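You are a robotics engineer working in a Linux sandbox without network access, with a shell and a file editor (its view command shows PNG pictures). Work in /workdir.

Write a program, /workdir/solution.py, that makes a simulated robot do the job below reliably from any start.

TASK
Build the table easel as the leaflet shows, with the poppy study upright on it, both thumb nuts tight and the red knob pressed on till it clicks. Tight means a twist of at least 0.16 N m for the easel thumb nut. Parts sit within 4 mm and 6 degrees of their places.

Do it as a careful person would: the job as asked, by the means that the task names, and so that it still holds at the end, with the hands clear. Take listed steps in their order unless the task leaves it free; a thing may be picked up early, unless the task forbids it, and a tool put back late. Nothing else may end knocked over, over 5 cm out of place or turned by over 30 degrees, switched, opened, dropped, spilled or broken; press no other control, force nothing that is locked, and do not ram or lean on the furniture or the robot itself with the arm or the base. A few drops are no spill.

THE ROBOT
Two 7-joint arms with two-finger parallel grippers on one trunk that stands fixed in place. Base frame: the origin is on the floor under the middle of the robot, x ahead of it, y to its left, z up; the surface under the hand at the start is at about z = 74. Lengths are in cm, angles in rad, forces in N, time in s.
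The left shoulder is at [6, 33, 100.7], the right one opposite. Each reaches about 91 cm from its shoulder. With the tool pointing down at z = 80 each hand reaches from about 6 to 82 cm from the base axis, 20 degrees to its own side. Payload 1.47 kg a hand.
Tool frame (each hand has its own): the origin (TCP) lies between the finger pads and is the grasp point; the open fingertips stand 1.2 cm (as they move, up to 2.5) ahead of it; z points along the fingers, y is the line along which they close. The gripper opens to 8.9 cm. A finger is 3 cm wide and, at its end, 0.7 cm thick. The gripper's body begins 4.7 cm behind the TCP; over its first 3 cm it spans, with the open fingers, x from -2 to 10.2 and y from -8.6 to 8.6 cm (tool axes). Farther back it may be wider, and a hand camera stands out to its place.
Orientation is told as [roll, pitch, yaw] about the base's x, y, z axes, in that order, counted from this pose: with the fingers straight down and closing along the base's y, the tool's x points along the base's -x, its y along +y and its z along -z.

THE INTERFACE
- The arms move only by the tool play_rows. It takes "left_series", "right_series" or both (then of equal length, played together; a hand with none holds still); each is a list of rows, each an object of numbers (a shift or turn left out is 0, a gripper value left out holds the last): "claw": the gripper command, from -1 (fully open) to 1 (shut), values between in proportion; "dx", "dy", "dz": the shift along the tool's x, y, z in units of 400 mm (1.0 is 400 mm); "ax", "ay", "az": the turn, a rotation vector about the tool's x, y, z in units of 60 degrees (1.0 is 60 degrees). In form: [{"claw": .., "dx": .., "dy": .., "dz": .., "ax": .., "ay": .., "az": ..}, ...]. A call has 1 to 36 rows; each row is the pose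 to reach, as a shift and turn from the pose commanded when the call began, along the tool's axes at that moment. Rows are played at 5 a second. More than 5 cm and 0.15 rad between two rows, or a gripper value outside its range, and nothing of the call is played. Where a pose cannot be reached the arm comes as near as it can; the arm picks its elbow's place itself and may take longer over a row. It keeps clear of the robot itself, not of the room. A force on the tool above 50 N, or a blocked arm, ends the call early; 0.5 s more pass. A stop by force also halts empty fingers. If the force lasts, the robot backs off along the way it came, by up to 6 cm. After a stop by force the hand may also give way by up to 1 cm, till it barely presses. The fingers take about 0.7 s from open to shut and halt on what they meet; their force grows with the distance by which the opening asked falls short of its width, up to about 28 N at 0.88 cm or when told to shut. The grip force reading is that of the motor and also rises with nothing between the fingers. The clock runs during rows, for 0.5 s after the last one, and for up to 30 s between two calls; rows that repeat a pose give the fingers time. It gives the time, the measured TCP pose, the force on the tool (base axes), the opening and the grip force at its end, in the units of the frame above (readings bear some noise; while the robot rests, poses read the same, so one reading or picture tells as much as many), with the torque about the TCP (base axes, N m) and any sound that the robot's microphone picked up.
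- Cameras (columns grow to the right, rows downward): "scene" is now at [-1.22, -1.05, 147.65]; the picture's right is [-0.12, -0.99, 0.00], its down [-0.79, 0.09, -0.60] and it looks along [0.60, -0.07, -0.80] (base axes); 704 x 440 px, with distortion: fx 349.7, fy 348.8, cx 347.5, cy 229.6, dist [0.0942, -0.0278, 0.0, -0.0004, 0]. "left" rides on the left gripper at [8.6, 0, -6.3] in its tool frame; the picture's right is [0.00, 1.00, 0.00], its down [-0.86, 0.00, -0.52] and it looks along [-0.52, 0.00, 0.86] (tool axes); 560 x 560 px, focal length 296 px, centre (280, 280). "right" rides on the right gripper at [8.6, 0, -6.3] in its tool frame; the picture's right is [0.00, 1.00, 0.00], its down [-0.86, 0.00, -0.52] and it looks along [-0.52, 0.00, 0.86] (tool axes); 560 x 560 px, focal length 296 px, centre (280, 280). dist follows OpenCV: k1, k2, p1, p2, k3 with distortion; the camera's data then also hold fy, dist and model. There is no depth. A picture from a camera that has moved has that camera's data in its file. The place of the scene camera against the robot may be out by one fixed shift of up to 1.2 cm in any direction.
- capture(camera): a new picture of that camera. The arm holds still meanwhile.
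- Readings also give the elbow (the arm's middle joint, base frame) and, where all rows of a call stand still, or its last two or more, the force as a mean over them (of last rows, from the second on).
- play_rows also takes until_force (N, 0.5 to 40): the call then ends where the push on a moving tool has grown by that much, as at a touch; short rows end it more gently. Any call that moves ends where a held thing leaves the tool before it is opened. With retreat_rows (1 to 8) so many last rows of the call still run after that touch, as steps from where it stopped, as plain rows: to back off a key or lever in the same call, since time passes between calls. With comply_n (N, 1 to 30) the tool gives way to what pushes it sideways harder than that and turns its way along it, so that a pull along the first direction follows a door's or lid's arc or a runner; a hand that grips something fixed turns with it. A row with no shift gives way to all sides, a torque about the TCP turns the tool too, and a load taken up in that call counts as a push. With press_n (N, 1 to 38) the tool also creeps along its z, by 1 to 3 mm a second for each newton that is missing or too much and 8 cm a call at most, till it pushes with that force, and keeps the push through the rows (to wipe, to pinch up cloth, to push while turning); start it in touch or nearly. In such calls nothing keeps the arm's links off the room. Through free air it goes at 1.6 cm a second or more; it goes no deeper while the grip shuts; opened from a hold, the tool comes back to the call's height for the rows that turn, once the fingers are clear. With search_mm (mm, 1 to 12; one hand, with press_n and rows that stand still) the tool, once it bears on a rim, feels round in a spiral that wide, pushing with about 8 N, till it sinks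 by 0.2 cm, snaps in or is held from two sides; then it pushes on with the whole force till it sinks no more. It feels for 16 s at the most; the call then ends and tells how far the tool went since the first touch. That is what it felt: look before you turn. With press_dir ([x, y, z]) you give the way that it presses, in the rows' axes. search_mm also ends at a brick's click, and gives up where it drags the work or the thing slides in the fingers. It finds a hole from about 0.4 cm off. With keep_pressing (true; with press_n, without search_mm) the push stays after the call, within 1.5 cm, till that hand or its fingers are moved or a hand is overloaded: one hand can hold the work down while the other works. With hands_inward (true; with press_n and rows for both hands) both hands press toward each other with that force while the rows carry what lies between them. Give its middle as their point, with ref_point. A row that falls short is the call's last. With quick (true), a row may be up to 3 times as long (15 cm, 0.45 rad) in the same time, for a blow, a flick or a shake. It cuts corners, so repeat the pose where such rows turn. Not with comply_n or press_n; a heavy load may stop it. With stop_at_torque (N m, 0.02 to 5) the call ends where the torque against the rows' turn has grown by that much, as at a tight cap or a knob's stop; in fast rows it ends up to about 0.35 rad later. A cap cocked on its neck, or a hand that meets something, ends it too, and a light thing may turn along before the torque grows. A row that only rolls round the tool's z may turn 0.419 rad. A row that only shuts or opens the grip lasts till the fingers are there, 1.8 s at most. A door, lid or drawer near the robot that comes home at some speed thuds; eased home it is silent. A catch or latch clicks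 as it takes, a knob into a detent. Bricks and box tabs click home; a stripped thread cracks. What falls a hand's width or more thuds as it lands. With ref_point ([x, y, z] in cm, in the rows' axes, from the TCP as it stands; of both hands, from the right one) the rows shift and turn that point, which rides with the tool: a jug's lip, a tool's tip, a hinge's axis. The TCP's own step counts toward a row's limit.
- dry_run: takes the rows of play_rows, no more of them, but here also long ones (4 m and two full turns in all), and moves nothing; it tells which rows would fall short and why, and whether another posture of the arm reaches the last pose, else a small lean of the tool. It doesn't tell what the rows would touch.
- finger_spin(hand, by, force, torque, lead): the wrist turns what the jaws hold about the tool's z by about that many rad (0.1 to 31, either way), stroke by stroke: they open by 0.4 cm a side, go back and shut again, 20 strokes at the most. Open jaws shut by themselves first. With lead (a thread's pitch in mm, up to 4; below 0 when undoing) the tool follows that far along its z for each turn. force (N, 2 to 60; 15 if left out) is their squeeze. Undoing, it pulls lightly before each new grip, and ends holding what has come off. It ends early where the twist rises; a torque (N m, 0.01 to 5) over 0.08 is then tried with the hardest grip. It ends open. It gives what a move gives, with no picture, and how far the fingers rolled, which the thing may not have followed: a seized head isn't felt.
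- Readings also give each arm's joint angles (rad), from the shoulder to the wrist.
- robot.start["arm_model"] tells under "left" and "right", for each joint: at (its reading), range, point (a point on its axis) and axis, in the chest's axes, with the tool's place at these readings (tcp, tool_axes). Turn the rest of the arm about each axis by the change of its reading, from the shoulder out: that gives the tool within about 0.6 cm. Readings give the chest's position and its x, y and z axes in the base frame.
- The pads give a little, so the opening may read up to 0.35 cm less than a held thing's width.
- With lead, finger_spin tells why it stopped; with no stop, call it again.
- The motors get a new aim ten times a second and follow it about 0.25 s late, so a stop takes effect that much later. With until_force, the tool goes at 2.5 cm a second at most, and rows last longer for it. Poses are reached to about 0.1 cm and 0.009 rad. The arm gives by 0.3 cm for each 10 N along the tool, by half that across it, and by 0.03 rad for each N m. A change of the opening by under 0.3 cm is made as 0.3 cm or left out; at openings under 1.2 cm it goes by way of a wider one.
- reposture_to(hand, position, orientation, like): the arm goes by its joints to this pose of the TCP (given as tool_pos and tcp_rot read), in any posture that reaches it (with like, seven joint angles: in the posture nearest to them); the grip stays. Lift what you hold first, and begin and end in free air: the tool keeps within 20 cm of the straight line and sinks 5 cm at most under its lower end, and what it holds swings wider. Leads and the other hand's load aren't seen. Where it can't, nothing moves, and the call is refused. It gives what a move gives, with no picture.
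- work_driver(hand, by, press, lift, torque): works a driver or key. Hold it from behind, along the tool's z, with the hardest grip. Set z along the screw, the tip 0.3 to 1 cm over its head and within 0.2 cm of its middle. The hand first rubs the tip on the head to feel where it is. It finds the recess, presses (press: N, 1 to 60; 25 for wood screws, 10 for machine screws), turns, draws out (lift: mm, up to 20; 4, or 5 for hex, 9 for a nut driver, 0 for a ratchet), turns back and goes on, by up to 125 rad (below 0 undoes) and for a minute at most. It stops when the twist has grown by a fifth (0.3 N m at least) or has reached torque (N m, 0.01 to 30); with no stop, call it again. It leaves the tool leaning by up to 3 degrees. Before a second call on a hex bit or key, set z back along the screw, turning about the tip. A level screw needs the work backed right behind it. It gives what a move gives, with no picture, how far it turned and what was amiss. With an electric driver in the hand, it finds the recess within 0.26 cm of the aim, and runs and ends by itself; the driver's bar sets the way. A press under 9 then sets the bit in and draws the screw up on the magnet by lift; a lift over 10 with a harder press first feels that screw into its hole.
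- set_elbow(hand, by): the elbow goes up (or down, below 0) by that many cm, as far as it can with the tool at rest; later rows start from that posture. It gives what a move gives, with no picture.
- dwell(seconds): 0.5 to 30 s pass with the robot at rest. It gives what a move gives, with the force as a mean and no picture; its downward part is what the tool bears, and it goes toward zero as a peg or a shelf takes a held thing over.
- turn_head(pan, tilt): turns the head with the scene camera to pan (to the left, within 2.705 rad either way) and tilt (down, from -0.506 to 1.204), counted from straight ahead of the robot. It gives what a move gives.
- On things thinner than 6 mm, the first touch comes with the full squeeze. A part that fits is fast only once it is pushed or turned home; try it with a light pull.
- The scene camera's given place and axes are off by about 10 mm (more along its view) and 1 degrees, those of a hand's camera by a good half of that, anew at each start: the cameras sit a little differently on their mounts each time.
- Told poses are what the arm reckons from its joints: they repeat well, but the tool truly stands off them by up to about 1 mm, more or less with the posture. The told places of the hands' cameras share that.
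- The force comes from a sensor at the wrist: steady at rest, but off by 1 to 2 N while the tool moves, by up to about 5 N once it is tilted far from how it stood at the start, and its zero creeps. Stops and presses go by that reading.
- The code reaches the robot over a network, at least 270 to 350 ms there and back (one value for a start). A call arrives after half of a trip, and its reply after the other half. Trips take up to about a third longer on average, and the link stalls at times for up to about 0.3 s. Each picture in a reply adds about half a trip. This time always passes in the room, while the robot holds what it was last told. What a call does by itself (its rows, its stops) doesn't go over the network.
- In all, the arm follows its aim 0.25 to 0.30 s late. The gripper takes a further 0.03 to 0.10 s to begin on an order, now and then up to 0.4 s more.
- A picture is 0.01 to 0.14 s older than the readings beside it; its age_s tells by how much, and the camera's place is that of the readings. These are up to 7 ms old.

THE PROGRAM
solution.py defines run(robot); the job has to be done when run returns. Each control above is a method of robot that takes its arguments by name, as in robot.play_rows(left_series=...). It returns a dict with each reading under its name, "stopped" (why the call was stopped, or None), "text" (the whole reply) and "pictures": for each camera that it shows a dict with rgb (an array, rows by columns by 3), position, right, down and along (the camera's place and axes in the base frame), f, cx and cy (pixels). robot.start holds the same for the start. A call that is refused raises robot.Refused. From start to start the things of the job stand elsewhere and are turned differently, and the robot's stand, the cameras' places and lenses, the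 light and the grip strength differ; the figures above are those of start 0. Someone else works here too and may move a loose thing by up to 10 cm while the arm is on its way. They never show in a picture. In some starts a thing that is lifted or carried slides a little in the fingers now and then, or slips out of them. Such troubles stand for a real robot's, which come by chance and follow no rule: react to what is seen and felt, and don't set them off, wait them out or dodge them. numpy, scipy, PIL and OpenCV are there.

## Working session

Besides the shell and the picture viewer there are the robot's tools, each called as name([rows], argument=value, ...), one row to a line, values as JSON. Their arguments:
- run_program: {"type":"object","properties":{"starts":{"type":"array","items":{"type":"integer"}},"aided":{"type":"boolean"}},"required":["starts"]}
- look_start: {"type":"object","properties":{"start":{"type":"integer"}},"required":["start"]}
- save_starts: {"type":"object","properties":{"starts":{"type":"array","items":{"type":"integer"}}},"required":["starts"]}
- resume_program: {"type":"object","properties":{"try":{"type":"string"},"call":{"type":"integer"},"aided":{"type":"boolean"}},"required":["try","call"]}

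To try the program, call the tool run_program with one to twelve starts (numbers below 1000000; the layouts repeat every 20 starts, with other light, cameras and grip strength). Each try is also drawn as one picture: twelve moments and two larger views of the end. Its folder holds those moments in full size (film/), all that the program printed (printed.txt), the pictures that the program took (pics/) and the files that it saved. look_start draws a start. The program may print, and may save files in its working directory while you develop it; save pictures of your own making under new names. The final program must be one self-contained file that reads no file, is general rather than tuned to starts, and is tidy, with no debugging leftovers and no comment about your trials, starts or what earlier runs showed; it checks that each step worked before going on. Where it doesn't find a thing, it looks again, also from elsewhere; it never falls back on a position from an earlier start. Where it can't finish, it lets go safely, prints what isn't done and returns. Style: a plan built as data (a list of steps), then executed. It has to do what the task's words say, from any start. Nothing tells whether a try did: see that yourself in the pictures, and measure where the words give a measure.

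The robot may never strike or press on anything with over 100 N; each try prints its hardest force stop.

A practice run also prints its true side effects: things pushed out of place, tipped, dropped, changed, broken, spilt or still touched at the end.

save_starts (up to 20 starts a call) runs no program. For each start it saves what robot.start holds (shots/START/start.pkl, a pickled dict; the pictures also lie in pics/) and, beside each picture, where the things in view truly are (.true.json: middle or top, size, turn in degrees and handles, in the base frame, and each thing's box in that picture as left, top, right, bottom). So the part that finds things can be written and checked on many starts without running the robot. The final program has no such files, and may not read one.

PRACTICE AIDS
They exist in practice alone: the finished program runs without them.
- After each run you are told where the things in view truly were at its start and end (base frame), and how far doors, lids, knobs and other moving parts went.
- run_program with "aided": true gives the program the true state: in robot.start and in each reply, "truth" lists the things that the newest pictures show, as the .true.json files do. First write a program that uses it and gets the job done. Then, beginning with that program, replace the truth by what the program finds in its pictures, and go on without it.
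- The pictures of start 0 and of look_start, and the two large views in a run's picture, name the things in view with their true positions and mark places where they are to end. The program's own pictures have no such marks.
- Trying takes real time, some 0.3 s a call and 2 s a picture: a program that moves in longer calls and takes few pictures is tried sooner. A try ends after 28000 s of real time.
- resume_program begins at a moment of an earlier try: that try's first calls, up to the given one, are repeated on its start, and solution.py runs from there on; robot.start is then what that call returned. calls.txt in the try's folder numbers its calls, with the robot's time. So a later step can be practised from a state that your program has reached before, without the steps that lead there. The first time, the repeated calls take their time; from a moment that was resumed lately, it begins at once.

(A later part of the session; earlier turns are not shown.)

```bash
cd /workdir; cat src/d_vision.py; cat st.py; cat rp.py
```

```text
# ---------------------------------------------------------------------------- fitting edges

COLOURS = dict(    # lower and upper bounds on View.tint
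    table=((-0.9, -0.06, -0.09), (0.5, 0.065, 0.11)),
    beech=((-0.45, 0.06, 0.05), (0.5, 0.3, 0.32)),
    walnut=((-2.0, 0.08, -0.15), (-0.28, 0.38, 0.22)),
    brass=((-1.5, -0.15, 0.36), (1.0, 0.4, 3.0)),
    red=((-2.0, 0.45, -1.0), (1.0, 3.0, 0.03)),
    clay=((-3.0, 0.38, -0.05), (1.0, 1.2, 0.5)),
    green=((-3.0, -3.0, -0.3), (0.0, -0.16, 0.2)),
    white=((-1.5, -0.15, -1.0), (1.0, 0.1, -0.1)),
    poppy=((-2.0, 0.3, -1.0), (1.0, 3.0, 1.0)),
    dark=((-5.0, -1.0, -1.0), (-0.55, 1.0, 1.0)))


class Guess:
    """A pose, with what is expected of it: a home pose and the covariance of a twist from there."""

    def __init__(self, T=SAME, cm=0.1, rad=0.01):
        self.T = self.nominal = T
        self.doubt(cm, rad)

    def doubt(self, cm, rad, loose=1):
        """Opens the pose to a new fit. In the directions marked loose it is expected where it
        last was, in the others where it nominally belongs."""
        self.home = self.nominal @ from_twist(to_twist(inv(self.nominal) @ self.T) * loose)
        self.cov = np.diag(np.r_[np.ones(3) * cm, np.ones(3) * rad] ** 2)

    def settle(self, loose):
        """Takes it as having moved for good in the directions marked loose."""
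        self.nominal = self.nominal @ from_twist(to_twist(inv(self.nominal) @ self.T) * loose)


def resolve(chain):
    """The product of a chain of poses and guesses, and the frame of each guess in it."""
    T, frames = np.eye(4), []
    for link in chain:
        T = T @ (link.T if isinstance(link, Guess) else link)
        if isinstance(link, Guess):
            frames.append((link, T))
    return T, frames


class View:
    """One picture. The chain to its camera is the tool's told pose, its drift from there, and the
    camera's mount."""
    MIX = np.float32([[0.33, 0.45, 0.22], [1.3, -1.3, 0.0], [0.45, 0.45, -0.9]])

    def __init__(self, picture, chain, robot):
        self.rgb = np.asarray(picture["rgb"])[..., :3]
        self.chain, self.robot = chain, robot
        _, self.drift, self.mount = chain
        self.f = float(picture["f"])
        self.centre = np.array([picture["cx"], picture["cy"]], float) - 0.5
        self.size = np.array(self.rgb.shape[1::-1])
        mixed = cv2.transform(self.rgb.astype(np.float32), self.MIX)
        smooth = cv2.GaussianBlur(mixed, (0, 0), 0.6)
        smooth[..., 1:] = cv2.GaussianBlur(mixed[..., 1:], (0, 0), 1.0)
        light = cv2.blur(smooth[..., 0], (21, 21))[..., None] + 40
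        self.slopes = [cv2.Scharr(smooth, cv2.CV_32F, *d) / (32 * light) for d in ((1, 0), (0, 1))]

    @property
    def T(self):
        return resolve(self.chain)[0]

    def project(self, points):
        local = moved(inv(self.T), points)
        depth = np.maximum(local[..., 2:], 1e-3)
        return self.f * local[..., :2] / depth + self.centre, depth[..., 0]

    def contains(self, pixels, border=4):
        return ((pixels > border) & (pixels < self.size - 1 - border)).all(-1)

    def clear_of(self, boxes):
        """A mask of the pixels that none of the boxes covers."""
        mask = np.ones(self.rgb.shape[:2], np.uint8)
        for corners in moved(inv(self.T), boxes.corners()):
            a, b = corners[corners[:, 2] > 1, None], corners[corners[:, 2] <= 1]
            if len(a):
                cuts = a + (b - a) * (1 - a[..., 2:]) / (b - a)[..., 2:]
                points = np.vstack([a[:, 0], cuts.reshape(-1, 3)])
                pixels = self.f * points[:, :2] / points[:, 2:] + self.centre
                cv2.fillConvexPoly(mask, cv2.convexHull(np.int32(pixels.round())), 0)
        return mask

    def tint(self):
        """Log brightness, red over green and green over blue, against the table nearby."""
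        logs = np.log(cv2.GaussianBlur(self.rgb.astype(np.float32), (0, 0), 0.8) + 8)
        tint = cv2.transform(logs, np.float32([[1 / 3] * 3, [1, -1, 0], [0, 1, -1]]))
        coarse = tint[4::8, 4::8]
        top = 1 - self.clear_of(Boxes.of(((40, -56, TABLE - 1), (86, 40, TABLE))))
        sample = coarse[(top * self.clear_of(self.robot))[4::8, 4::8] & (coarse[..., 2] > 0.12) > 0]
        sample = sample[::1 + len(sample) // 600] if len(sample) else coarse[::3, ::3].reshape(-1, 3)
        kin = np.exp(-(((sample[:, None] - sample) / (0.25, 0.02, 0.03)) ** 2).sum(2) / 2)
        table = sample[kin.sum(1).argmax()]
        for width in (12, 7, 4):
            like = np.exp(-(((coarse - table) / (0.25, 0.025, 0.05)) ** 2).sum(2) / 2)
            table = ((cv2.GaussianBlur(like[..., None] * coarse, (0, 0), width) + 0.01 * table)
                     / (cv2.GaussianBlur(like, (0, 0), width)[..., None] + 0.01))
        return tint - cv2.resize(np.float32(table), tuple(self.size))

    def shows(self, colour):
        return cv2.inRange(self.tint, *COLOURS[colour]) // 255

    def strength(self, pixels, normals, reach):
        """How clear an edge lies at each step along the normals, from -reach to reach."""
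        steps = np.arange(-reach, reach + 1, dtype=np.float32)
        grid = pixels[:, None] + steps[:, None] * normals[:, None]
        along = (normals[:, ::-1] * (1, -1))[:, None]
        grids = [np.float32(grid + k * along) for k in (-1.3, 0, 1.3)]
        gx, gy = (sum(cv2.remap(s, g, None, cv2.INTER_LINEAR) for g in grids) / 3
                  for s in self.slopes)
        nx, ny = np.float32(normals.T)[:, :, None, None]
        across = np.linalg.norm(gx * nx + gy * ny, axis=2)
        return np.maximum(across - 0.5 * np.linalg.norm(gx * ny - gy * nx, axis=2), 0)


class Sighting:
    """The edges of one shape that a view should show, and where the picture has them."""
    STEP = 4.0
    FAINT = 0.02

    def __init__(self, view, shape, chain, blockers=None):
        self.view, self.shape, self.chain = view, shape, chain
        self.blockers = Boxes() if blockers is None else blockers
        self.select()

    def select(self):
        T, eye = resolve(self.chain)[0], self.view.T[:3, 3]
        points, tangents = self.shape.outline(moved(inv(T), eye), self.STEP / self.view.f)
        pixels, depth = self.view.project(moved(T, points))
        keep = np.flatnonzero(self.view.contains(pixels) & (depth > 2))
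        keep = keep[~self.blockers.hide(moved(T, points[keep]), eye)]
        self.points, self.tangents = points[keep], tangents[keep]
        self.miss = np.full(len(keep), np.inf)
        self.trust = np.zeros(len(keep))

    def __len__(self):
        return len(self.points)

    def linearise(self, free):
        """Pixels, edge normals, and how the edges move along those with the free guesses."""
        T, own = resolve(self.chain)
        C, others = resolve(self.view.chain)
        world = moved(T, self.points)
        local = moved(inv(C), world)
        flat = local[:, :2] / local[:, 2:]
        t = self.tangents @ T[:3, :3].T @ C[:3, :3]
        normals = unit(t[:, :2] - flat * t[:, 2:])[:, ::-1] * (1, -1)
        pull = np.column_stack([normals, -(normals * flat).sum(1)]) * self.view.f / local[:, 2:]
        pull = pull @ C[:3, :3].T
        J = np.zeros((len(world), 6 * len(free)))
        for frames, sign in ((own, 1), (others, -1)):
            for guess, F in frames:
                if guess in free:
                    k = 6 * free.index(guess)
                    J[:, k:k + 3] += sign * pull @ F[:3, :3]
                    J[:, k + 3:k + 6] += sign * np.cross(world - F[:3, 3], pull) @ F[:3, :3]
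        return self.view.f * flat + self.view.centre, normals, J

    def match(self, reach):
        """Takes for each point the clearest edge nearby."""
        pixels, normals, _ = self.linearise([])
        g = self.view.strength(pixels, normals, int(np.ceil(reach)) + 1)
        left, mid, right = g[:, :-2], g[:, 1:-1], g[:, 2:]
        steps = np.arange(mid.shape[1]) - mid.shape[1] // 2
        peak = (mid >= left) & (mid > right)
        offset = steps + peak * 0.5 * (right - left) / np.maximum(2 * mid - left - right, 1e-9)
        clear = peak * mid ** 2 / (mid ** 2 + self.FAINT ** 2)
        rows, best = np.arange(len(g)), (clear / (1 + (offset / reach * 1.5) ** 2)).argmax(1)
        self.found = pixels + offset[rows, best, None] * normals
        self.trust = clear[rows, best]
        self.miss = offset[rows, best]

    def support(self):
        """The number of points that lie on an edge of the picture."""
        return float((np.minimum(self.trust / 0.4, 1) * (abs(self.miss) < 1.2)).sum())


def support(sightings):
    """The share of the expected edges that the pictures bear out."""
    return sum(s.support() for s in sightings) / max(sum(len(s) for s in sightings), 12)


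def in_view(sightings):
    """Whether enough of a shape lies in view to judge by."""
    return sum(len(s) for s in sightings) >= 25


def marked(sightings):
    """The share of the shapes' marks that show the colour that they should have."""
    right, count = 0.5, 1
    for s in sightings:
        T, eye = resolve(s.chain)[0], s.view.T[:3, 3]
        for colour, points, normal in s.shape.marks:
            points = moved(T, points)
            pixels, _ = s.view.project(points)
            keep = (s.view.contains(pixels) & ~s.blockers.hide(points, eye)
                    & (unit(eye - points) @ T[:3, :3] @ normal > 0.2))
            if keep.any():
                columns, rows = np.int32(pixels[keep].round()).T
                right, count = right + s.view.shows(colour)[rows, columns].mean(), count + 1
    return right / count


def search(sightings, guess, cov):
    """Moves a guess to where the edges agree best, anywhere within the covariance."""
    root = np.linalg.cholesky(cov + 1e-12 * np.eye(6))
    tables, slopes = [], []
    parts = [(s, *s.linearise([guess])) for s in sightings if len(s)]
    if not parts:
        return False
    swing = np.percentile(np.linalg.norm(np.vstack([p[3] for p in parts]) @ root, axis=1), 90)
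    if swing < 0.8:
        return False
    reach = int(min(3 * swing + 2, 70))
    every = max(1, sum(len(p[0]) for p in parts) // 220)
    for s, pixels, normals, J in parts:
        g = s.view.strength(pixels[::every], normals[::every], reach)
        tables.append(g ** 2 / (g ** 2 + (1.5 * s.FAINT) ** 2))
        slopes.append(J[::every] @ root)
    table, slope = np.vstack(tables), np.float32(np.vstack(slopes))
    table = np.pad(table - ndimage.uniform_filter1d(table, 9) * 0.5, ((0, 0), (1, 1)))
    first = (np.arange(len(table)) * table.shape[1])[:, None]
    random = np.random.default_rng(0)
    tried, blur = np.vstack([np.zeros(6), random.normal(size=(2500, 6)) * 1.2]), min(swing / 4, 4)
    for _ in range(6):
        soft = ndimage.gaussian_filter1d(table, max(blur, 0.6)).ravel()
        at = np.clip(slope @ np.float32(tried.T) + reach + 1.5, 0, table.shape[1] - 1)
        score = soft[first + at.astype(np.int32)].mean(0)
        score = score / max(score.max(), 1e-6) - 0.008 * (tried ** 2).sum(1)
        best = tried[np.argsort(-score)[:40]]
        stiffness = slope.T @ slope / len(slope) / max(blur, 0.5) ** 2 + 4 * np.eye(6)
        jitter = random.normal(size=(1000, 6)) @ np.linalg.inv(np.linalg.cholesky(stiffness))
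        tried, blur = np.vstack([best, np.repeat(best, 25, 0) + 0.6 * jitter]), blur * 0.6
    guess.T = guess.T @ from_twist(root @ best[0])
    return True


def fit(sightings, free, rough=(), reaches=(3.5, 2.5, 1.8)):
    """Adjusts the free guesses so that the edges meet. Each (guess, covariance) in rough is
    searched for first."""
    prior = np.zeros((6 * len(free),) * 2)
    for k, g in enumerate(free):
        prior[6 * k:6 * k + 6, 6 * k:6 * k + 6] = np.linalg.inv(g.cov + 1e-12 * np.eye(6))
    for guess, cov in rough:
        touched = [s for s in sightings if any(link is guess for link in s.chain + s.view.chain)]
        if search(touched, guess, cov):
            for s in touched:
                s.select()
    sightings = [s for s in sightings if len(s)]
    H = prior
    for reach in reaches:
        for s in sightings:
            s.match(reach)
        for scale in (reach / 2, reach / 3, reach / 3):
            away = np.concatenate([to_twist(inv(g.home) @ g.T) for g in free])
            H, b = prior.copy(), -prior @ away
            for s in sightings:
                pixels, normals, J = s.linearise(free)
                s.miss = ((s.found - pixels) * normals).sum(1)
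                weight = 1.5 * s.trust / (1 + (s.miss / scale) ** 2) ** 2
                H += J.T @ (weight[:, None] * J)
                b += J.T @ (weight * s.miss)
            for g, step in zip(free, np.linalg.solve(H, b).reshape(-1, 6)):
                g.T = g.T @ from_twist(step)
    cov = np.linalg.inv(H)
    for k, g in enumerate(free):
        g.home, g.cov = g.T, cov[6 * k:6 * k + 6, 6 * k:6 * k + 6]


"""st.py batch step-pattern: one line per run and step"""
import sys,re,glob
for d in sorted(glob.glob(f'runs/{sys.argv[1]}_*')):
    cur=None; out={}
    for l in open(d+'/dbg.txt'):
        w=l.split()
        if len(w)<3 or not w[0].isdigit(): continue
        t=' '.join(w[2:])
        if t.startswith('==== STEP'): cur=t[10:]; out[cur]=[]; n=0; continue
        if cur is None: continue
        o=out[cur]
        if t.startswith('grasp'): o.append(f'G:{w[3][:3]}{w[4][0]}{w[5]}')
        elif t.startswith('line up'): n+=1
        elif t.startswith('pushed'): o.append('L' if abs(float(w[5])+.45)<.01 and abs(float(w[3])+.45)<.12 else f'p{float(w[3]):.2f}'+('' if abs(float(w[3])-float(w[5]))<.1 else '!'))
        elif t.startswith('felt'): o.append('F'+re.sub(r'\s+',' ',t[5:t.index(']')+1]))
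        elif t.startswith('left ') and len(w)==4: o.append(f'left{float(w[3]):.2f}')
        elif t.startswith('TROUBLE the') or t.startswith('TROUBLE no'): o.append('!!'+t[8:38])
        elif t.startswith('missed'): o.append('MISS')
        elif t.startswith('TROUBLE in'): o.append('!'+t[18:48])
        elif t.startswith('seated'): v=[float(x) for x in re.findall(r'-?\d+\.\d*(?:e-?\d+)?',t)]; o.append(f'S{max(map(abs,v[:3])):.2f},{max(map(abs,v[3:6])):.2f},{v[6]:.2f}')
    for k,o in out.items():
        if re.search(sys.argv[2],k): print(d.split('start')[1],k[:7],' '.join(o).replace('0.','.')[:int(sys.argv[3]) if len(sys.argv)>3 else 230])
"""replay helpers: rebuilds views from a run's log"""
from dev import *
VERB=[1]
def LOG(*a):
    if VERB[0]: print(*[np.round(x,3).tolist() if isinstance(x,(float,np.ndarray,np.floating)) else x for x in a])
def SHOW(*a): return ''
exec(compile(source(),'all.py','exec')); open('all.py','w').write(source())
class Replay:
    class Refused(Exception): pass
    def __init__(s,d):
        s.d=d if d.startswith('runs') else 'runs/'+d; s.o=log(s.d); s.start=s.o[0][3]; s.L={e[0]:e for e in s.o}
        if 'left' not in s.start.get('pictures',{}): s.start['pictures']={k:dict(position=[0,0,0],right=X,down=Y,along=Z) for k in('left','right')}
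        s.b=Builder(s)
        for a in s.b.arms:
            if gap(a.mount.T,CAMERA)[0]>5: a.mount.T=a.mount.nominal=a.mount.home=CAMERA
    def state(s,name):
        st=pickle.load(open(f'{s.d}/state_{name}.pkl','rb')); b=s.b; sc=b.scene
        for t,(c,g,o,seat) in zip(sc.things,st['things']):
            t.carrier=sc.base if c=='base' else None; t.offset=o; t.seat=seat
            if g is not None: t.guess=Guess(g[1]); t.guess.T=g[0]
        sc.top,sc.bare,sc.near_edge,b.site=st['top'],st['bare'],st['edge'],st['site']
        b.built={k:sc.things[i] for k,i in st['built'].items()}
        for a,T in zip(b.arms,st['mounts']): a.mount.T=T if abs(T[:3,3]).max()>5 else a.mount.nominal@T
        s.at(st['call']); return b
    def at(s,n):
        e=[e for e in s.o if e[0]<=n and isinstance(e[3],dict) and 'left_tool_pos' in e[3]][-1]
        for a in s.b.arms: a.read(e[3]); a.aim=a.tool
    def capture(s,camera): return {'pictures':{camera:picture(s.d,s.L[s.n])}}
    def view(s,n):
        s.at(n); s.n=n; arm=s.b.arms[s.L[n][2]['camera']=='right']; v=arm.capture(s.b.other(arm)); v.call=n; v.side=arm.side; return v
    def captures(s,a=0,b=1e9): return [e[0] for e in s.o if e[1]=='capture' and a<=e[0]<=b]
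```

```bash
cd /workdir; python3 st.py 019 "mast" 700; echo; python3 st.py 019 "nut|washer" 300; echo;  python3 st.py 019 "knob|clamp|study|pot|beaker" 300; echo;  python3 st.py 019 "rail|ledge" 400
```

```text
41 mast G:masl0 L p.63 p1.22 L p.09! F[ .068 -.092 -1.996] p2.00! left.00 S.04,.03,.87
43 mast G:masl3 L p.59 p1.21 !the right arm was stopped on i p-.06 !!the right arm was stopped on i L L p.57 p1.19 L L p.09! F[ .088 .179 -2.114] p2.11! left-.11 S.01,.04,.87
44 mast G:masl3 L L p.54 p1.16 L p.62 p1.47 p1.96! left.04 S.03,.01,.90
45 mast G:masr3 G:masl3 L L p.57 p1.20 L p.02! F[-.073 .099 -.19 ] p.03! L L p-.00! p.01! p-.02! p-.01! p.13! p.14! p.08! p-.02! p-.02! p-.02! p-.02! p-.03! p-.03! p-.00! p-.02! p-.01! p-.00! p-.03! L L p.09! F[ .1 .079 -2.214] p2.21! left-.21 S.05,.02,.82
46 mast G:masl0 L p.56 p1.14 !the right arm was stopped on i p-.10! !!the right arm was stopped on i L p.58 p1.16 !the right arm was stopped on i p-.12! !!the right arm was stopped on i L L p.62 p1.19 L p.05! F[ .045 .2 -2.13 ] p2.13! left-.13 S.03,.04,.82
47 mast G:masl3 L p.59 p1.14 L p.60 p1.49 p1.86! left.14 S.06,.01,.83
50 mast G:masl0 L p.65 p1.23 L p.03! F[ .091 .081 -1.97 ] p1.97! left.03 S.02,.02,.94
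51 mast G:masr0 L p.55 p1.13 L L p.60 p1.50 p1.97! left.03 S.05,.01,.88

41 right w G:wasr0 L p.57 p.89 left.01 S.05,.00,.94
41 left wa G:wasr0 L p.58 p.89 left.01 S.03,.00,.95
41 right t G:nutl0 L p.38! S.03,.01,.78
41 left th G:nutr0 L p.36! S.04,.02,.81
43 right w G:wasr0 L p.65 p.93 left-.03 S.04,.01,.92
43 left wa G:wasl0 L p.57 p.90 left.01 S.06,.01,.96
43 right t G:nutr0 L p.29! S.03,.01,.80
43 left th G:nutr0 L L L p.29! S.03,.01,.80
44 right w G:wasr0 L p.62 p.94 left-.04 S.03,.01,.89
44 left wa G:wasr0 L p.56 p.86 left.04 S.05,.01,.95
44 right t G:nutr0 L p.41! S.04,.02,.86
44 left th G:nutr0 L p.32! S.07,.02,.77
45 right w G:wasl0 L p.61 p.94 left-.04 S.02,.00,.92
45 left wa G:wasl0 L p.66 p.86 left.04 S.08,.01,.95
45 right t G:nutl0 L p.38! S.02,.00,.80
45 left th G:nutr0 L p.30! S.10,.01,.77
46 right w G:wasl0 L p.59 p.90 left-.00 S.05,.01,.91
46 left wa G:wasl0 L p.54 p.88 left.02 S.09,.01,.93
46 right t G:nutr0 L p.39! S.03,.01,.78
46 left th G:nutr0 L p.17! S.06,.02,.87
47 right w G:wasr0 L p.57 p.90 left.00 S.01,.01,.91
47 left wa G:wasr0 L p.59 p.90 left-.00 S.03,.01,.95
47 right t G:nutr0 L L p.38! S.03,.01,.77
47 left th G:nutr0 L p.39! S.03,.01,.82
50 right w G:wasr0 L p.65 p.89 left.01 S.02,.00,.84
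50 left wa G:wasl0 L p.65 p.96 left-.06 S.06,.01,.98
50 right t G:nutr0 MISS G:nutr0 L p.46! S.04,.01,.76
50 left th G:nutr0 G:nutr0 L L p.22! S.07,.01,.82
51 right w G:wasl0 L p.58 p.82 left.08 S.08,.01,.85
51 left wa G:wasr1 MISS G:wasr1 MISS !!no hand can get at the washer !!no hand can get at the washer !!no hand can get at the washer !!no hand can get at the washer !!no hand can get at the washer

41 poppy s G:stur0 L p.61 p.72! left.06 S.07,.03,.92
41 top cla G:clal6 L p.57 p1.99 p2.60! left-.10 S.10,.06,.89
41 red kno G:knor0 L p.55 p.67! S.06,.00,.71 S.07,.01,.68 S.07,.01,.70
41 water p G:potr1 L p.58 p1.49 p1.98! left.02 S.01,.00,1.00
41 brush b G:bear1 L p.62 p1.52 p1.91! left.09 S.06,.01,.97
43 poppy s G:stur6 !!no hand can get at the study !!no hand can get at the study !!no hand can get at the study !!no hand can get at the study !!no hand can get at the study
44 poppy s G:stur6 L p.61 p.71! left.07 S.11,.02,.92
44 top cla G:clal15 G:clar6 MISS G:clar12 G:clar12 L p.63 p2.02 p2.50! left-.00 S.11,.04,.90
44 red kno G:knol4 G:knor0 !!the knob slipped out of the fi !!no hand can get at the knob !!no hand can get at the knob !!no hand can get at the knob !!no hand can get at the knob
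45 poppy s G:stur0 L p.59 p.71! left.07 S.10,.02,.95
45 top cla G:clal6 L p.60 p2.05 p2.48! left.02 S.12,.07,.92
45 red kno G:knor0 L p-.43! p-.43! p-.42! p-.46! p-.44! p-.44! p-.44! p-.44! p-.45! p-.43! p-.42! p-.41! p-.41! p-.41! p-.42! p-.42! p-.41! p.27! L L p-.41! F[ .564 -.067 -.451] p.45! p.72! p2.29! !the knob does not click p2.03! !!the knob does not click p-.61! p-.68! L L p-.18! p-.30! p-.69! p-.84! p-.95! p-.
46 poppy s G:stur0 L L p.57 p.80! left-.02 S.12,.02,.86
46 top cla G:clal12 L p.59 p2.00 p2.54! left-.04 S.11,.06,.91
46 red kno G:knol0 L p.60 p.75! S.10,.02,.75
46 water p G:potr1 L p.16! p.75 p1.54 p1.99! left.01 S.04,.00,.98
46 brush b G:bear1 MISS G:bear2 G:bear2 L p.62 p1.48 p2.03! left-.03 S.04,.00,.85
47 poppy s G:stur6 L p.61 p.74! left.04 S.09,.02,.95
47 top cla G:clal19 G:clar6 L p.63 p2.03 p2.51! left-.01 S.08,.05,.92
47 red kno G:knor0 L p.58 p.77! S.07,.01,.68 S.08,.01,.69 S.07,.01,.67
47 water p G:potr2 L p.62 p1.57 p2.00! left-.00 S.04,.01,.87
47 brush b G:bear2 L p.60 p1.48 p1.98! left.02 S.06,.00,.88
50 poppy s G:stur6 !!no hand can get at the study !!no hand can get at the study !!no hand can get at the study !!no hand can get at the study !!no hand can get at the study

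40 ledge G:ledr0 !!the ledge cannot be found G:ledr0 !!the ledge cannot be found G:ledr0 !!the ledge cannot be found G:ledr0 !!the ledge cannot be found G:ledr0 !!the ledge cannot be found
41 ledge G:ledl0 L p.56 p9.32 p9.74 left.06 S.08,.03,.93
41 cross r G:rail3 L p.54 p1.11 L p.52 p1.85 p2.49! left-.09 S.03,.01,.88
43 ledge G:ledl0 L p.53 p9.37 p9.77 left.03 S.09,.03,.88
43 cross r G:rair3 L L p.62 p1.20 L p.65 p1.90 p2.44! left-.04 S.07,.00,.92
44 ledge G:ledl0 L L p.64 p9.20! p9.81 left-.01 S.06,.06,.94
44 cross r G:rair3 L p.57 p1.24 L p.60 p1.91 p2.38! left.02 S.04,.01,.82
45 ledge G:ledr0 L p.63 p9.31 p9.81 left-.01 S.05,.06,.96
45 cross r G:rair3 L p.69 p1.23 L p.51 p1.84 p2.47! left-.07 S.06,.02,.88
46 ledge G:ledl1 L p.51 p9.27 p9.75 left.05 S.09,.06,.96
46 cross r G:rair0 L p.57 p1.19 L p.55 p1.89 p2.45! left-.06 S.08,.02,.93
47 ledge G:ledl0 L p.61 p9.33 p9.84 left-.04 S.09,.03,.95
47 cross r G:rair0 L p.64 p1.20 L p.61 p1.95 p2.38! left.02 S.05,.00,.90
49 ledge G:ledr0 !!the ledge slipped out of the f !!the ledge cannot be found !!the ledge cannot be found !!the ledge cannot be found !!the ledge cannot be found
50 ledge G:ledr0 L p.59 p9.27 p9.81 left-.01 S.08,.06,.95
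50 cross r G:rair3 L p.65 p1.25 L p.56 p1.95 p2.45! left-.05 S.05,.01,.86
51 ledge G:ledl1 L p.55 p9.30 p9.75 left.05 S.08,.06,.89
51 cross r G:rair3 L p.64 p1.15 L p.63 p1.95 p2.40! left.00 S.07,.01,.83
```

```bash
cd /workdir; python3 st.py 019 "upright|brace|pin" 400; cat src/a_math.py | sed -n 60,186p
```

```text
40 right u G:uprl3 L p.63 p1.50 p2.04! left-.04 S.07,.00,.91
40 left up G:uprl3 L p.13! p.13! F[ .007 -.003 -1.969] p1.97! left.03 S.04,.01,.92
40 right b G:bral8 G:bral13 G:bral0 L p.10! F[ .274 1.002 -1.967] p1.98! left.02 S.22,.02,.72 S.08,.01,.71 S.08,.01,.74
40 left br G:bral5 G:bral0 L p.06! F[-.028 .066 -1.921] p1.92! left.08 S.02,.01,.78
40 right p G:pinr0 L p.23! p.63 p2.92 p3.34 left.06 S.02,.01,.81
40 left pi G:pinl0 L p.66 p2.90 p3.38 left.02 S.01,.01,.88
41 right u G:uprl3 L L p.10! p.10! F[-.03 .243 -2.091] p2.09! left-.09 S.01,.01,.90
41 left up G:uprl3 L p.08! F[ .018 -.032 -1.971] p1.98! left.02 S.01,.01,.94
41 right b G:bral0 L L p.08! F[ .105 -.088 -2.095] p2.10! left-.10 S.01,.02,.78
41 left br G:bral4 G:bral0 L p.03! F[ .044 .122 -1.985] p1.99! left.01 S.02,.01,.84
41 right p G:pinl1 L p.62 p2.86 p3.34 left.06 S.04,.01,.80
41 left pi G:pinl1 L p.56 p2.93 p3.33 left.07 S.04,.01,.85
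43 right u G:uprl3 L p.62 p1.49 p1.99! left.01 S.02,.00,.96
43 left up G:uprl3 MISS G:uprl0 G:uprl0 L p.53 p1.50 p1.95! left.05 S.03,.01,.93
43 right b G:bral0 L p-.14! F[-.042 .211 -1.83 ] p1.83! left.17 S.02,.01,.85
43 left br G:bral4 G:bral0 L p.14! p.62 p1.50 p1.98! left.02 S.02,.02,.83
43 right p G:pinl1 L p.59 p2.90 p3.34 left.06 S.03,.01,.63 S.06,.01,.74 S.07,.00,.81
43 left pi G:pinl1 L p.55 p2.93 p3.36 left.04 S.02,.00,.82
44 right u G:uprl3 L p.61 p1.51 p2.04! left-.04 S.08,.01,.93
44 left up G:uprl0 L p.61 p1.48 p2.07! left-.07 S.09,.01,.83
44 right b G:brar4 G:bral0 !!the brace slipped out of the f G:bral0 L p.57 p1.51 p1.94! left.06 S.02,.02,.81
44 left br G:bral4 G:bral0 L p.04! F[-.123 -.042 -1.97 ] p1.97! left.03 S.01,.01,.85
44 right p G:pinr0 L p.58 p2.92 p3.42 left-.02 S.02,.00,.90
44 left pi G:pinr0 L p.30! p.31! p.21! p.16! p.24! p.21! p.62 p2.94 p3.38 left.02 S.06,.01,.89
45 right u G:uprr3 L p.59 p1.47 p2.00! left.00 S.06,.01,.89
45 left up G:uprl3 L L p.58 p1.47 p2.09! left-.09 S.09,.00,.91
45 right b G:bral0 L L p.10! p.63 p1.47 p1.96! left.04 S.03,.02,.90
45 left br G:bral4 G:bral0 L p.60 p1.50 p1.99! left.01 S.02,.02,.80
45 right p G:pinl0 MISS G:pinl0 L p.61 p2.93 p3.37 left.03 S.04,.00,.79
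45 left pi G:pinl1 L p.42! p.55! p2.85 p3.28! left.12 S.09,.01,.86
46 right u G:uprl3 L p.07! F[ .035 .138 -2.093] p2.09! left-.09 S.02,.01,.94
46 left up G:uprl3 L p.57 p1.44 p2.08! left-.08 S.06,.01,.90
46 right b G:brar5 G:bral0 G:bral14 G:bral0 L p.61 p1.48 p1.96! left.04 S.03,.01,.88
46 left br G:bral4 G:bral0 L L p.14! p.17! F[-.049 .868 -2.052] p2.03! left-.03 S.09,.02,.79
46 right p G:pinr0 L L L p.61 p2.94 p3.37 left.03 S.03,.02,.79
46 left pi G:pinr0 L L p.25! p.37! p2.86 p3.37 left.04 S.01,.01,.88
47 right u G:uprl3 L p.61 p1.51 p2.03! left-.03 S.11,.00,.90
47 left up G:uprl3 L p.61 p1.54 p2.02! left-.02 S.04,.01,.93
47 right b G:bral0 L p.61 p1.53 p1.99! left.01 S.02,.01,.81
47 left br G:bral4 G:bral0 L L L p.11! p.09! F[-.037 .062 -1.971] p1.97! left.03 S.02,.01,.85
47 right p G:pinr0 L p.62 p2.91 p3.38 left.02 S.04,.01,.89
47 left pi G:pinr0 L p.68 p2.96 p3.41 left-.01 S.05,.02,.82
48 right u G:uprl3 !!the upright slipped out of the G:uprl0 L p.60 p1.47 p2.05! left-.05 S.06,.01,.89
48 left up G:uprl3 L p.14! p.70 p1.45 p1.98! left.02 S.07,.02,.90
48 right b G:bral0 !the right arm was stopped on i p-.01 !!the right arm was stopped on i L p.57 p1.46 p1.93! left.07 S.03,.01,.83
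48 left br G:bral4 G:bral0 L p-.41! F[-.017 .083 -1.971] p1.98! left.02 S.01,.01,.77
48 right p G:pinl0 L p.64 p2.88 p3.43 left-.03 S.04,.01,.86
48 left pi G:pinl0 L p.38! p.41! p2.95 p3.43 left-.03 S.03,.01,.34 S.11,.01,.35 S.06,.01,.22 !!the pin is not in its place G:basr9 !!the right arm was stopped on i G:basr9 !!the right arm was stopped on i G:basr9 !!the right arm was stopped on i G:basr9 !!the right arm was stopped on i
49 right u G:uprl0 L L p.17! p.18! F[ .07 .045 -2.093] p2.09! left-.09 S.03,.01,.91
49 left up G:uprl3 L L p.13! p.74 p1.47 p1.99! left.01 S.06,.01,.86
49 right b G:bral4 G:bral0 L p.59 p1.42 p1.61! p1.65! p1.50! p1.59! p1.62! p1.35! p1.07! p.96! p.81! p1.52! p1.15! !the brace is stuck on its way p.04 !!the brace is stuck on its way L p-.20! F[ .259 -.02 -.407] p.41! p.25! p.18! p.38! p.42! p.27! p.18! p.28! p.40! p.44! p.28! !the brace is stuck on its way p-.06 !!the brace is stuck on its way L p.54 p1.51 p1.94! left.06 S.03,.02,.94
49 left br G:bral4 G:bral13 G:bral0 L p.53 p1.46 p2.01! left-.01 S.01,.01,.73 S.01,.01,.80
49 right p G:pinr0 L p.39! p.69 p2.89 p3.34 left.06 S.03,.01,.91
49 left pi G:pinr0 L L p.56 p2.87 p3.35 left.05 S.04,.01,.76
50 right u G:uprl5 L p.61 p1.49 p2.07! left-.07 S.07,.00,.94
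50 left up G:uprl3 L p.16! p.17! F[ .097 .153 -2.067] p2.07! left-.07 S.08,.02,.93
50 right b G:bral0 L p.09! F[ .022 .039 -1.914] p1.91! left.09 S.03,.01,.79
50 left br G:bral4 G:bral0 L p.58 p1.50 p1.97! left.03 S.03,.01,.86
50 right p G:pinr0 L p.60 p2.90 p3.39 left.01 S.02,.01,.86
50 left pi G:pinl0 L p.34! p.66 p2.87 p3.26! left.14 S.04,.01,.78
51 right u G:uprl3 L p.58 p1.46 p2.00! left.00 S.04,.01,.93
51 left up G:uprl3 L L p.13! p.17! F[-.378 .229 -2.111] p2.10! left-.10 S.06,.03,.86
51 right b G:bral0 L p.56 p1.50 p1.98! left.02 S.01,.01,.85
51 left br G:bral0 !the right arm was stopped on i p.03 !!the right arm was stopped on i L p.64 p1.49 p1.96! left.04 S.03,.01,.79
51 right p G:pinl1 L p.57 p2.93 p3.47 left-.07 S.09,.01,.69 S.08,.01,.68 S.21,.01,.75
51 left pi G:pinl1 L p.24! p.76 p2.86 p3.38 left.02 S.03,.01,.79


def to_twist(T):
    return np.r_[T[:3, 3], Rotation.from_matrix(T[:3, :3]).as_rotvec()]


def gap(A, B):
    """Distance and angle between two poses."""
    v = to_twist(inv(A) @ B)
    return np.linalg.norm(v[:3]), np.linalg.norm(v[3:])


def between(A, B, shares):
    v = to_twist(inv(A) @ B)
    return [A @ from_twist(v * s) for s in shares]


def yaw_of(T):
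    return np.arctan2(T[1, 0], T[0, 0])


def along(T, way, shares):
    """The pose, or each of the poses, shifted by each share of a vector."""
    poses = np.repeat(np.asarray(T)[..., None, :, :], len(shares), -3)
    poses[..., :3, 3] += np.outer(shares, way)
    return poses


def aligned(T, other, axis):
    """The axes of T, turned just enough to share one of their own directions with the other pose."""
    a, b = T[:3, :3] @ axis, other[:3, :3] @ axis
    return turn(unit(np.cross(a, b)), np.arccos(np.clip(a @ b, -1, 1)))[:3, :3] @ T[:3, :3]


def wrapped(angle):
    return (angle + PI) % (2 * PI) - PI


class Boxes:
    """A set of oriented boxes: middles, axes (as columns) and half sizes."""

    def __init__(self, middle=(), axes=(), half=()):
        self.middle = np.reshape(np.asarray(middle, float), (-1, 3))
        self.axes = np.reshape(np.asarray(axes, float), (-1, 3, 3))
        self.half = np.reshape(np.asarray(half, float), (-1, 3))

    @staticmethod
    def of(*corner_pairs):
        lo, hi = np.array(corner_pairs, float).transpose(1, 0, 2)
        return Boxes((lo + hi) / 2, [np.eye(3)] * len(lo), abs(hi - lo) / 2)

    @staticmethod
    def join(sets):
        sets = [Boxes()] + list(sets)
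        return Boxes(*(np.concatenate([getattr(s, k) for s in sets])
                       for k in ("middle", "axes", "half")))

    def __len__(self):
        return len(self.middle)

    def __add__(self, other):
        return Boxes.join([self, other])

    def __getitem__(self, index):
        return Boxes(self.middle[index], self.axes[index], self.half[index])

    def at(self, T):
        """The boxes carried to one pose, or to each of several poses in turn."""
        T = np.reshape(T, (-1, 1, 4, 4))
        middle = (T[..., :3, :3] @ self.middle[..., None])[..., 0] + T[..., :3, 3]
        return Boxes(middle, T[..., :3, :3] @ self.axes, np.tile(self.half, (len(T), 1)))

    def grown(self, by):
        return Boxes(self.middle, self.axes, np.maximum(self.half + by, 0.01))

    def extent(self):
        return (abs(self.axes) @ self.half[..., None])[..., 0]

    def corners(self):
        signs = np.array(list(itertools.product((-1, 1), repeat=3)))
        return self.middle[:, None] + (self.half[:, None] * signs) @ self.axes.transpose(0, 2, 1)

    def hide(self, points, eye):
        """Which of the points have a box between them and the eye."""
        if not len(self) or not len(points):
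            return np.zeros(len(points), bool)
        start = ((eye - self.middle)[:, None] @ self.axes)
        way = (points - eye) @ self.axes
        way = np.where(abs(way) < 1e-9, 1e-9, way)
        a, b = (-self.half[:, None] - start) / way, (self.half[:, None] - start) / way
        enter, leave = np.minimum(a, b).max(2), np.maximum(a, b).min(2)
        return ((enter < leave) & (enter < 1) & (leave > 0)).any(0)

    def touch(self, others, within=0.0):
        return bool((self.clearance(others, within + 0.1) < within).any())

    def gaps(self, poses, others, enough=3.0):
        """The least gap to the others, with the boxes carried to each of the poses."""
        return self.at(poses).clearance(others, enough).reshape(-1, len(self)).min(1)

    def clearance(self, others, enough=3.0):
        """For each box its gap to the nearest of the others, by separating axes."""
        result = np.full(len(self), float(enough))
        if not len(self) or not len(others):
            return result
        near = np.ones((len(self), len(others)), bool)
        mine, theirs = self.extent() + enough, others.extent()
        for k in range(3):
            near &= (abs(self.middle[:, k, None] - others.middle[:, k])
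                     < mine[:, k, None] + theirs[:, k])
        i, j = np.nonzero(near)
        C = self.axes[i].transpose(0, 2, 1) @ others.axes[j]
        t = ((others.middle[j] - self.middle[i])[:, None] @ self.axes[i])[:, 0]
        a, b, A = self.half[i], others.half[j], abs(C)
        best = np.maximum((abs(t) - a - (A @ b[..., None])[..., 0]).max(1),
                          (abs(t[:, None] @ C)[:, 0] - b - (a[:, None] @ A)[:, 0]).max(1))
        for m, n in itertools.product(range(3), repeat=2):
            m1, m2, n1, n2 = (m + 1) % 3, (m + 2) % 3, (n + 1) % 3, (n + 2) % 3
            apart = (abs(t[:, m2] * C[:, m1, n] - t[:, m1] * C[:, m2, n])
                     - a[:, m1] * A[:, m2, n] - a[:, m2] * A[:, m1, n]
                     - b[:, n1] * A[:, m, n2] - b[:, n2] * A[:, m, n1])
            length = np.sqrt(np.maximum(1 - C[:, m, n] ** 2, 0))
            best = np.maximum(best, np.where(length > 0.05, apart / (length + 1e-9), -np.inf))
        np.minimum.at(result, i, best)
        return result
```

```bash
cd /workdir; ./lg.sh 019_start45 "STEP red knob" 110 | cut -c1-210
```

```text
 535 1173.5 ==== STEP red knob
 535 1173.5 grasp knob right 0 0.180 [ 47.919 -47.09 77.243]
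 537 1177.5 measured [[knob [66] 0.890]] 1.000 #126
 537 1177.5 off by [0.066 0.000]
 540 1182.1 still there 86 0.790 #127
 543 1185.5 measured [[knob [79] 0.560]] 1.000 #128
 543 1185.5 measured [[knob [77] 0.770]] 3.000 #129
 543 1185.5 in hand [ 0.246 0.017 -0.234 -0.001 -0.04 0. ]
 543 1185.5 seating right 0.370 [0 0 3.600]
 546 1192.9 viewpoints 166 31 [2.072 2.1 2.12 ]
 548 1195.5 refused reposture_to it found no way there; nothing moved
 550 1198.1 refused reposture_to it found no way there; nothing moved
 555 1203.4 measured [[knob [80 11] 0.700] [mast [49 90] 0.850] [base [190 73] 0.970]] 1.000 #130
 555 1203.4 measured [[knob [82 9] 0.690] [mast [49 90] 0.840] [base [190 73] 0.970]] 3.000 #131
 555 1203.4 measured [[knob [83 10] 0.680] [mast [49 90] 0.840] [base [190 73] 0.970]] 9.000 #132
 555 1203.4 in hand [ 0.051 0.035 -0.06 0.009 -0.002 0. ]
 555 1203.4 line up [[0.097 -0.152 2.947]] [0.012 0.001 0.003]
 556 1207.5 pushed -0.470 of -0.450
 558 1207.5 measured [[knob [78 10] 0.660] [mast [29 85] 0.820] [base [190 73] 0.970]] 1.000 #133
 558 1207.5 measured [[knob [77 10] 0.680] [mast [29 85] 0.820] [base [191 73] 0.960]] 3.000 #134
 558 1207.5 measured [[knob [76 10] 0.610] [mast [29 85] 0.830] [base [191 73] 0.970]] 9.000 #135
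 558 1207.5 in hand [ 0.045 0.015 -0.046 -0.001 -0.003 0. ]
 558 1207.5 line up [[0.031 0.053 0.431]] [-0.006 0.005 0.004]
 559 1210.8 right play_rows TOUCH 6 [ 0.3 -0.5 0.4] opening 2.170
 559 1210.8 pushed -0.430 of 0.600
 561 1214.2 right play_rows TOUCH 8 [ 0.6 -0.5 0.5] opening 2.170
 561 1214.2 pushed -0.430 of 0.600
 563 1217.8 right play_rows TOUCH 9 [ 0.3 -0.4 0.5] opening 2.170
 563 1217.8 pushed -0.420 of 0.600
 565 1221.6 right play_rows TOUCH 9 [ 0.4 -0.7 0.4] opening 2.170
 565 1221.6 pushed -0.460 of 0.600
 567 1225.2 right play_rows TOUCH 9 [ 0.4 -0.7 0.6] opening 2.170
 567 1225.2 pushed -0.440 of 0.600
 569 1228.6 right play_rows TOUCH 7 [ 0.2 -0.6 0.6] opening 2.170
 569 1228.6 pushed -0.440 of 0.600
 571 1232.2 right play_rows TOUCH 9 [ 0.2 -0.8 0.6] opening 2.170
 571 1232.2 pushed -0.440 of 0.600
 573 1236.0 right play_rows TOUCH 10 [ 0.3 -0.6 0.6] opening 2.170
 573 1236.0 pushed -0.440 of 0.600
 575 1239.7 right play_rows TOUCH 9 [ 0.3 -0.9 0.5] opening 2.170
 575 1239.7 pushed -0.450 of 0.600
 577 1243.3 right play_rows TOUCH 9 [ 0.4 -0.8 0.4] opening 2.170
 577 1243.3 pushed -0.430 of 0.600
 579 1247.0 right play_rows TOUCH 9 [ 0.3 -0.9 0.5] opening 2.170
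 579 1247.0 pushed -0.420 of 0.600
 581 1250.7 right play_rows TOUCH 9 [ 0.3 -0.9 0.3] opening 2.170
 581 1250.7 pushed -0.410 of 0.600
 583 1254.4 right play_rows TOUCH 9 [ 0.3 -0.9 0.4] opening 2.170
 583 1254.4 pushed -0.410 of 0.600
 585 1258.0 right play_rows TOUCH 9 [ 0.5 -0.8 0.5] opening 2.170
 585 1258.0 pushed -0.410 of 0.600
 587 1261.7 right play_rows TOUCH 9 [ 0.4 -0.7 0.5] opening 2.170
 587 1261.7 pushed -0.420 of 0.600
 589 1265.1 right play_rows TOUCH 8 [ 0.2 -0.6 0.3] opening 2.170
 589 1265.1 pushed -0.420 of 0.600
 591 1268.7 right play_rows TOUCH 9 [ 0.6 -0.7 0.5] opening 2.170
 591 1268.7 pushed -0.410 of 0.600
 593 1274.0 right play_rows TOUCH 17 [ 0.3 -0.6 0.9] opening 2.170
 593 1274.0 pushed 0.270 of 0.600
 594 1275.6 pushed -0.430 of -0.450
 596 1275.6 measured [[knob [82 10] 0.700] [mast [24 87] 0.860] [base [191 68] 0.980]] 1.000 #136
 596 1275.6 measured [[knob [79 10] 0.690] [mast [24 87] 0.850] [base [191 68] 0.980]] 3.000 #137
 596 1275.6 measured [[knob [79 11] 0.700] [mast [24 87] 0.850] [base [191 68] 0.980]] 9.000 #138
 596 1275.6 in hand [ 0.054 0.008 -0.056 -0.007 -0.003 0. ]
 596 1275.6 line up [[0.320 -0.037 0.428]] [-0.012 -0.001 -0.001]
 597 1278.2 pushed -0.450 of -0.450
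 599 1278.2 measured [[knob [79 11] 0.690] [mast [30 85] 0.850] [base [196 72] 0.970]] 1.000 #139
 599 1278.2 measured [[knob [77 10] 0.690] [mast [31 84] 0.850] [base [194 73] 0.970]] 3.000 #140
 599 1278.2 measured [[knob [77 10] 0.690] [mast [30 85] 0.850] [base [194 73] 0.970]] 9.000 #141
 599 1278.2 in hand [ 0.038 0.01 -0.039 -0.005 -0.002 0. ]
 599 1278.2 line up [[0.025 0.007 0.430]] [-0.001 -0.003 -0.002]
 600 1281.3 right play_rows TOUCH 5 [ 0.6 -0.5 0.3] opening 2.170
 600 1281.3 pushed -0.410 of 0.600
 601 1290.4 right play_rows stopped in row 1 (right hand): it sank and bears again, or is held from two sides; the commanded pose is now the measured one force [ 0.1 -0.6
 601 1290.4 felt [ 0.564 -0.067 -0.451]
 602 1294.0 right play_rows TOUCH 14 [-0.7 -1.3 0.7] opening 2.170
 602 1294.0 pushed 0.450 of 2.500
 602 1294.0 CLICK [ 54.16 -2.42 101.59] [-0.7 -1.3 0.7] None
 603 1297.8 pushed 0.720 of 2.500
 603 1297.8 CLICK [ 54.34 -2.17 101.32] [-3.7 -2.3 22. ] None
 604 1301.3 pushed 2.290 of 2.500
 604 1301.3 CLICK [54.52 -2.2 99.75] [-1.7 -1.8 24. ] None
 604 1301.3 TROUBLE in put_in the knob does not click
 605 1304.5 pushed 2.030 of 0
 606 1306.0 TROUBLE the knob does not click
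 610 1308.5 measured [[base [70 181] 0.960]] 1.000 #142
 610 1308.5 seating right 0.230 [0 0 3.600]
 611 1310.6 viewpoints 179 31 [0.965 1.99 2.101]
 613 1310.6 measured [[knob [77 13] 0.290] [mast [47 90] 0.500] [base [187 74] 0.970]] 1.000 #143
 613 1310.6 measured [[knob [75 14] 0.360] [mast [46 89] 0.520] [base [187 74] 0.970]] 3.000 #144
 613 1310.6 measured [[knob [73 30] 0.390] [mast [27 73] 0.660] [base [187 74] 0.970]] 9.000 #145
 613 1310.6 in hand [-0.188 0.155 -0.128 0.002 0.002 0. ]
 613 1310.6 line up [[0.160 -0.112 2.973]] [ 0.014 -0.007 0.004]
 614 1314.5 pushed -0.610 of -0.450
 616 1314.5 measured [[knob [71 11] 0.280] [mast [33 91] 0.580] [base [194 73] 0.980]] 1.000 #146
 616 1314.5 measured [[knob [71 11] 0.300] [mast [34 93] 0.600] [base [194 73] 0.980]] 3.000 #147
 616 1314.5 measured [[knob [72 34] 0.440] [mast [26 90] 0.620] [base [192 73] 0.980]] 9.000 #148
 616 1314.5 in hand [-0.027 0.241 -0.051 0.005 -0.001 0. ]
 616 1314.5 line up [[0.283 -0.197 0.696]] [ 0.007 -0.003 -0. ]
 617 1317.1 pushed -0.680 of -0.450
 619 1317.1 measured [[knob [71 11] 0.330] [mast [42 89] 0.610] [base [193 70] 0.970]] 1.000 #149
 619 1317.1 measured [[knob [71 11] 0.310] [mast [35 93] 0.650] [base [190 70] 0.980]] 3.000 #150
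 619 1317.1 measured [[knob [71 34] 0.380] [mast [34 91] 0.660] [base [190 70] 0.980]] 9.000 #151
 619 1317.1 in hand [-0.022 0.239 -0.047 0.005 -0.001 0. ]
 619 1317.1 line up [[0.154 -0.190 0.668]] [ 0.001 -0.002 -0.001]
 620 1319.7 pushed -0.560 of -0.450
 622 1319.7 measured [[knob [68 11] 0.360] [mast [36 90] 0.600] [base [193 65] 0.970]] 1.000 #152
 622 1319.7 measured [[knob [67 14] 0.350] [mast [33 94] 0.640] [base [193 65] 0.970]] 3.000 #153
 622 1319.7 measured [[knob [71 34] 0.450] [mast [32 90] 0.580] [base [193 65] 0.970]] 9.000 #154
 622 1319.7 in hand [-0.032 0.237 -0.043 0.005 -0.001 0. ]
```

```bash
cd /workdir; grep -h "CLICK" runs/*/dbg.txt | cut -c1-200 | head -40; python3 - <<'E'
from dev import *
import glob
for d in sorted(glob.glob('runs/01[5-9]_*')):
    try: o=log(d)
    except Exception as e: continue
    for e in o:
        if isinstance(e[3],dict) and e[3].get('heard'):
            print(d,e[0],e[1],e[3]['heard'],{k:v for k,v in e[2].items() if 'series' not in k}, e[3]['left_contact_force'],e[3]['right_contact_force'])
E
```

```text
 639 1318.5 CLICK [ 54.52  -1.28 101.63] {'stopped': None, 'time_s': 1318.5, 'right_tool_pos': [54.52, -1.28, 101.63], 'right_tcp_rot': [0.004, -0.018, -0.052], 'right_contact_force': [-2.0, -0.9, 15.
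 578 1245.8 CLICK [ 51.99  -2.28 102.47] [-0.5 -0.6  0.6] None
 579 1248.4 CLICK [ 51.97  -2.3  102.46] [-0.2 -0.6  0.7] None
 580 1250.5 CLICK [ 51.92  -2.36 102.45] [ 0.  -0.4  0.5] None
 581 1252.4 CLICK [ 51.9   -2.31 102.45] [ 0.  -0.5  0.1] None
 594 1267.8 CLICK [ 51.93  -2.21 102.48] [-0.2 -0.5  0.2] None
 595 1270.3 CLICK [ 51.91  -2.23 102.47] [-0.2 -0.3 -0.4] None
 596 1272.5 CLICK [ 51.77  -2.26 102.45] [-0.1 -0.4 -0.2] None
 597 1274.5 CLICK [ 51.82  -2.31 102.45] [ 0.1 -0.2 -0.2] None
 610 1290.2 CLICK [ 51.95  -2.24 102.46] [-0.2 -0.5  0.2] None
 611 1292.7 CLICK [ 51.96  -2.22 102.45] [-0.4 -0.4  0. ] None
 612 1294.8 CLICK [ 51.95  -2.38 102.45] [-0.4 -0.1  0.2] None
 613 1296.8 CLICK [ 51.98  -2.34 102.45] [-0.4 -0.2 -0.3] None
 629 1314.0 CLICK [ 52.1   -2.15 102.42] [-0.2 -0.2 -0.7] None
 630 1316.6 CLICK [ 52.15  -2.14 101.69] [-0.1 -0.5  9.4] None
 631 1318.8 CLICK [ 52.22  -2.09 101.5 ] [ 0.   0.1 -1.3] snap
 508 1139.6 CLICK [ 50.32  -7.54 101.68] [ 0.2 -0.2  1. ] snap
 602 1294.0 CLICK [ 54.16  -2.42 101.59] [-0.7 -1.3  0.7] None
 603 1297.8 CLICK [ 54.34  -2.17 101.32] [-3.7 -2.3 22. ] None
 604 1301.3 CLICK [54.52 -2.2  99.75] [-1.7 -1.8 24. ] None
 669 1407.5 CLICK [53.78 -1.74 99.72] [ 0.6 -1.7  2.9] None
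 670 1409.0 CLICK [53.88 -1.73 99.7 ] [ 0.3 -2.   6.6] None
 671 1410.4 CLICK [53.9  -1.69 99.7 ] [ 0.6 -2.1  9. ] None
 724 1490.9 CLICK [ 53.37  -1.23 101.63] [ 0.9 -1.9  0.6] None
 725 1494.9 CLICK [ 53.42  -1.14 101.49] [-0.5 -2.  23. ] None
 726 1498.8 CLICK [53.41 -1.22 99.59] [-2.5 -3.4 25.5] None
 602 1313.8 CLICK [ 54.13  -4.88 101.63] [-0.7 -0.3  0.1] snap
 537 1219.8 CLICK [ 54.48  -5.14 101.6 ] [1.1 1.3 1.1] snap
runs/015_start9 639 play_rows snap {'until_force': 30} [1.3, -0.4, 1.6] [-2.0, -0.9, 15.8]
runs/016_start25 527 play_rows thud {} [-0.1, -1.0, 0.7] [0.0, -0.4, -0.7]
runs/016_start25 631 play_rows snap {'until_force': 10} [-0.6, -0.8, 0.2] [0.0, 0.1, -1.3]
runs/016_start31 203 play_rows thud {} [0.1, -0.4, -0.3] [0.1, -0.4, -0.1]
runs/019_start41 508 play_rows snap {'until_force': 20} [-2.2, 1.6, -1.6] [0.2, -0.2, 1.0]
runs/019_start44 67 play_rows thud, thud {'until_force': 5} [-0.1, -0.1, 0.1] [-0.3, -0.1, 0.0]
runs/019_start45 601 play_rows snap {'press_n': 8, 'press_dir': [-0.0503648057915253, 0.003371050826655083, 0.9987251986176694], 'search_mm': 3} [0.5, 0.5, 1.7] [0.1, -0.6, 0.3]
runs/019_start46 602 play_rows snap {'until_force': 20} [-0.7, -0.3, 0.1] [-0.9, 0.8, -1.4]
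runs/019_start47 537 play_rows snap {'until_force': 20} [0.9, 0.8, -1.4] [1.1, 1.3, 1.1]
runs/019_start49 381 reposture_to thud, thud {'hand': 'right', 'position': [41.0303088963834, 10.690777331921865, 105.96764341690412], 'orientation': [0.021108040091146973, 0.08625425250512553, 2.665760766440717], 'like': [0.9427252137645971, 0.29575686448691285, -0.012490393867240535, 1.3998414212291452, -0.08560423612355719, 1.4531055882811819, 1.4177183730484444]} [1.2, -1.0, 1.8] [2.4, 0.1, 2.9]
```

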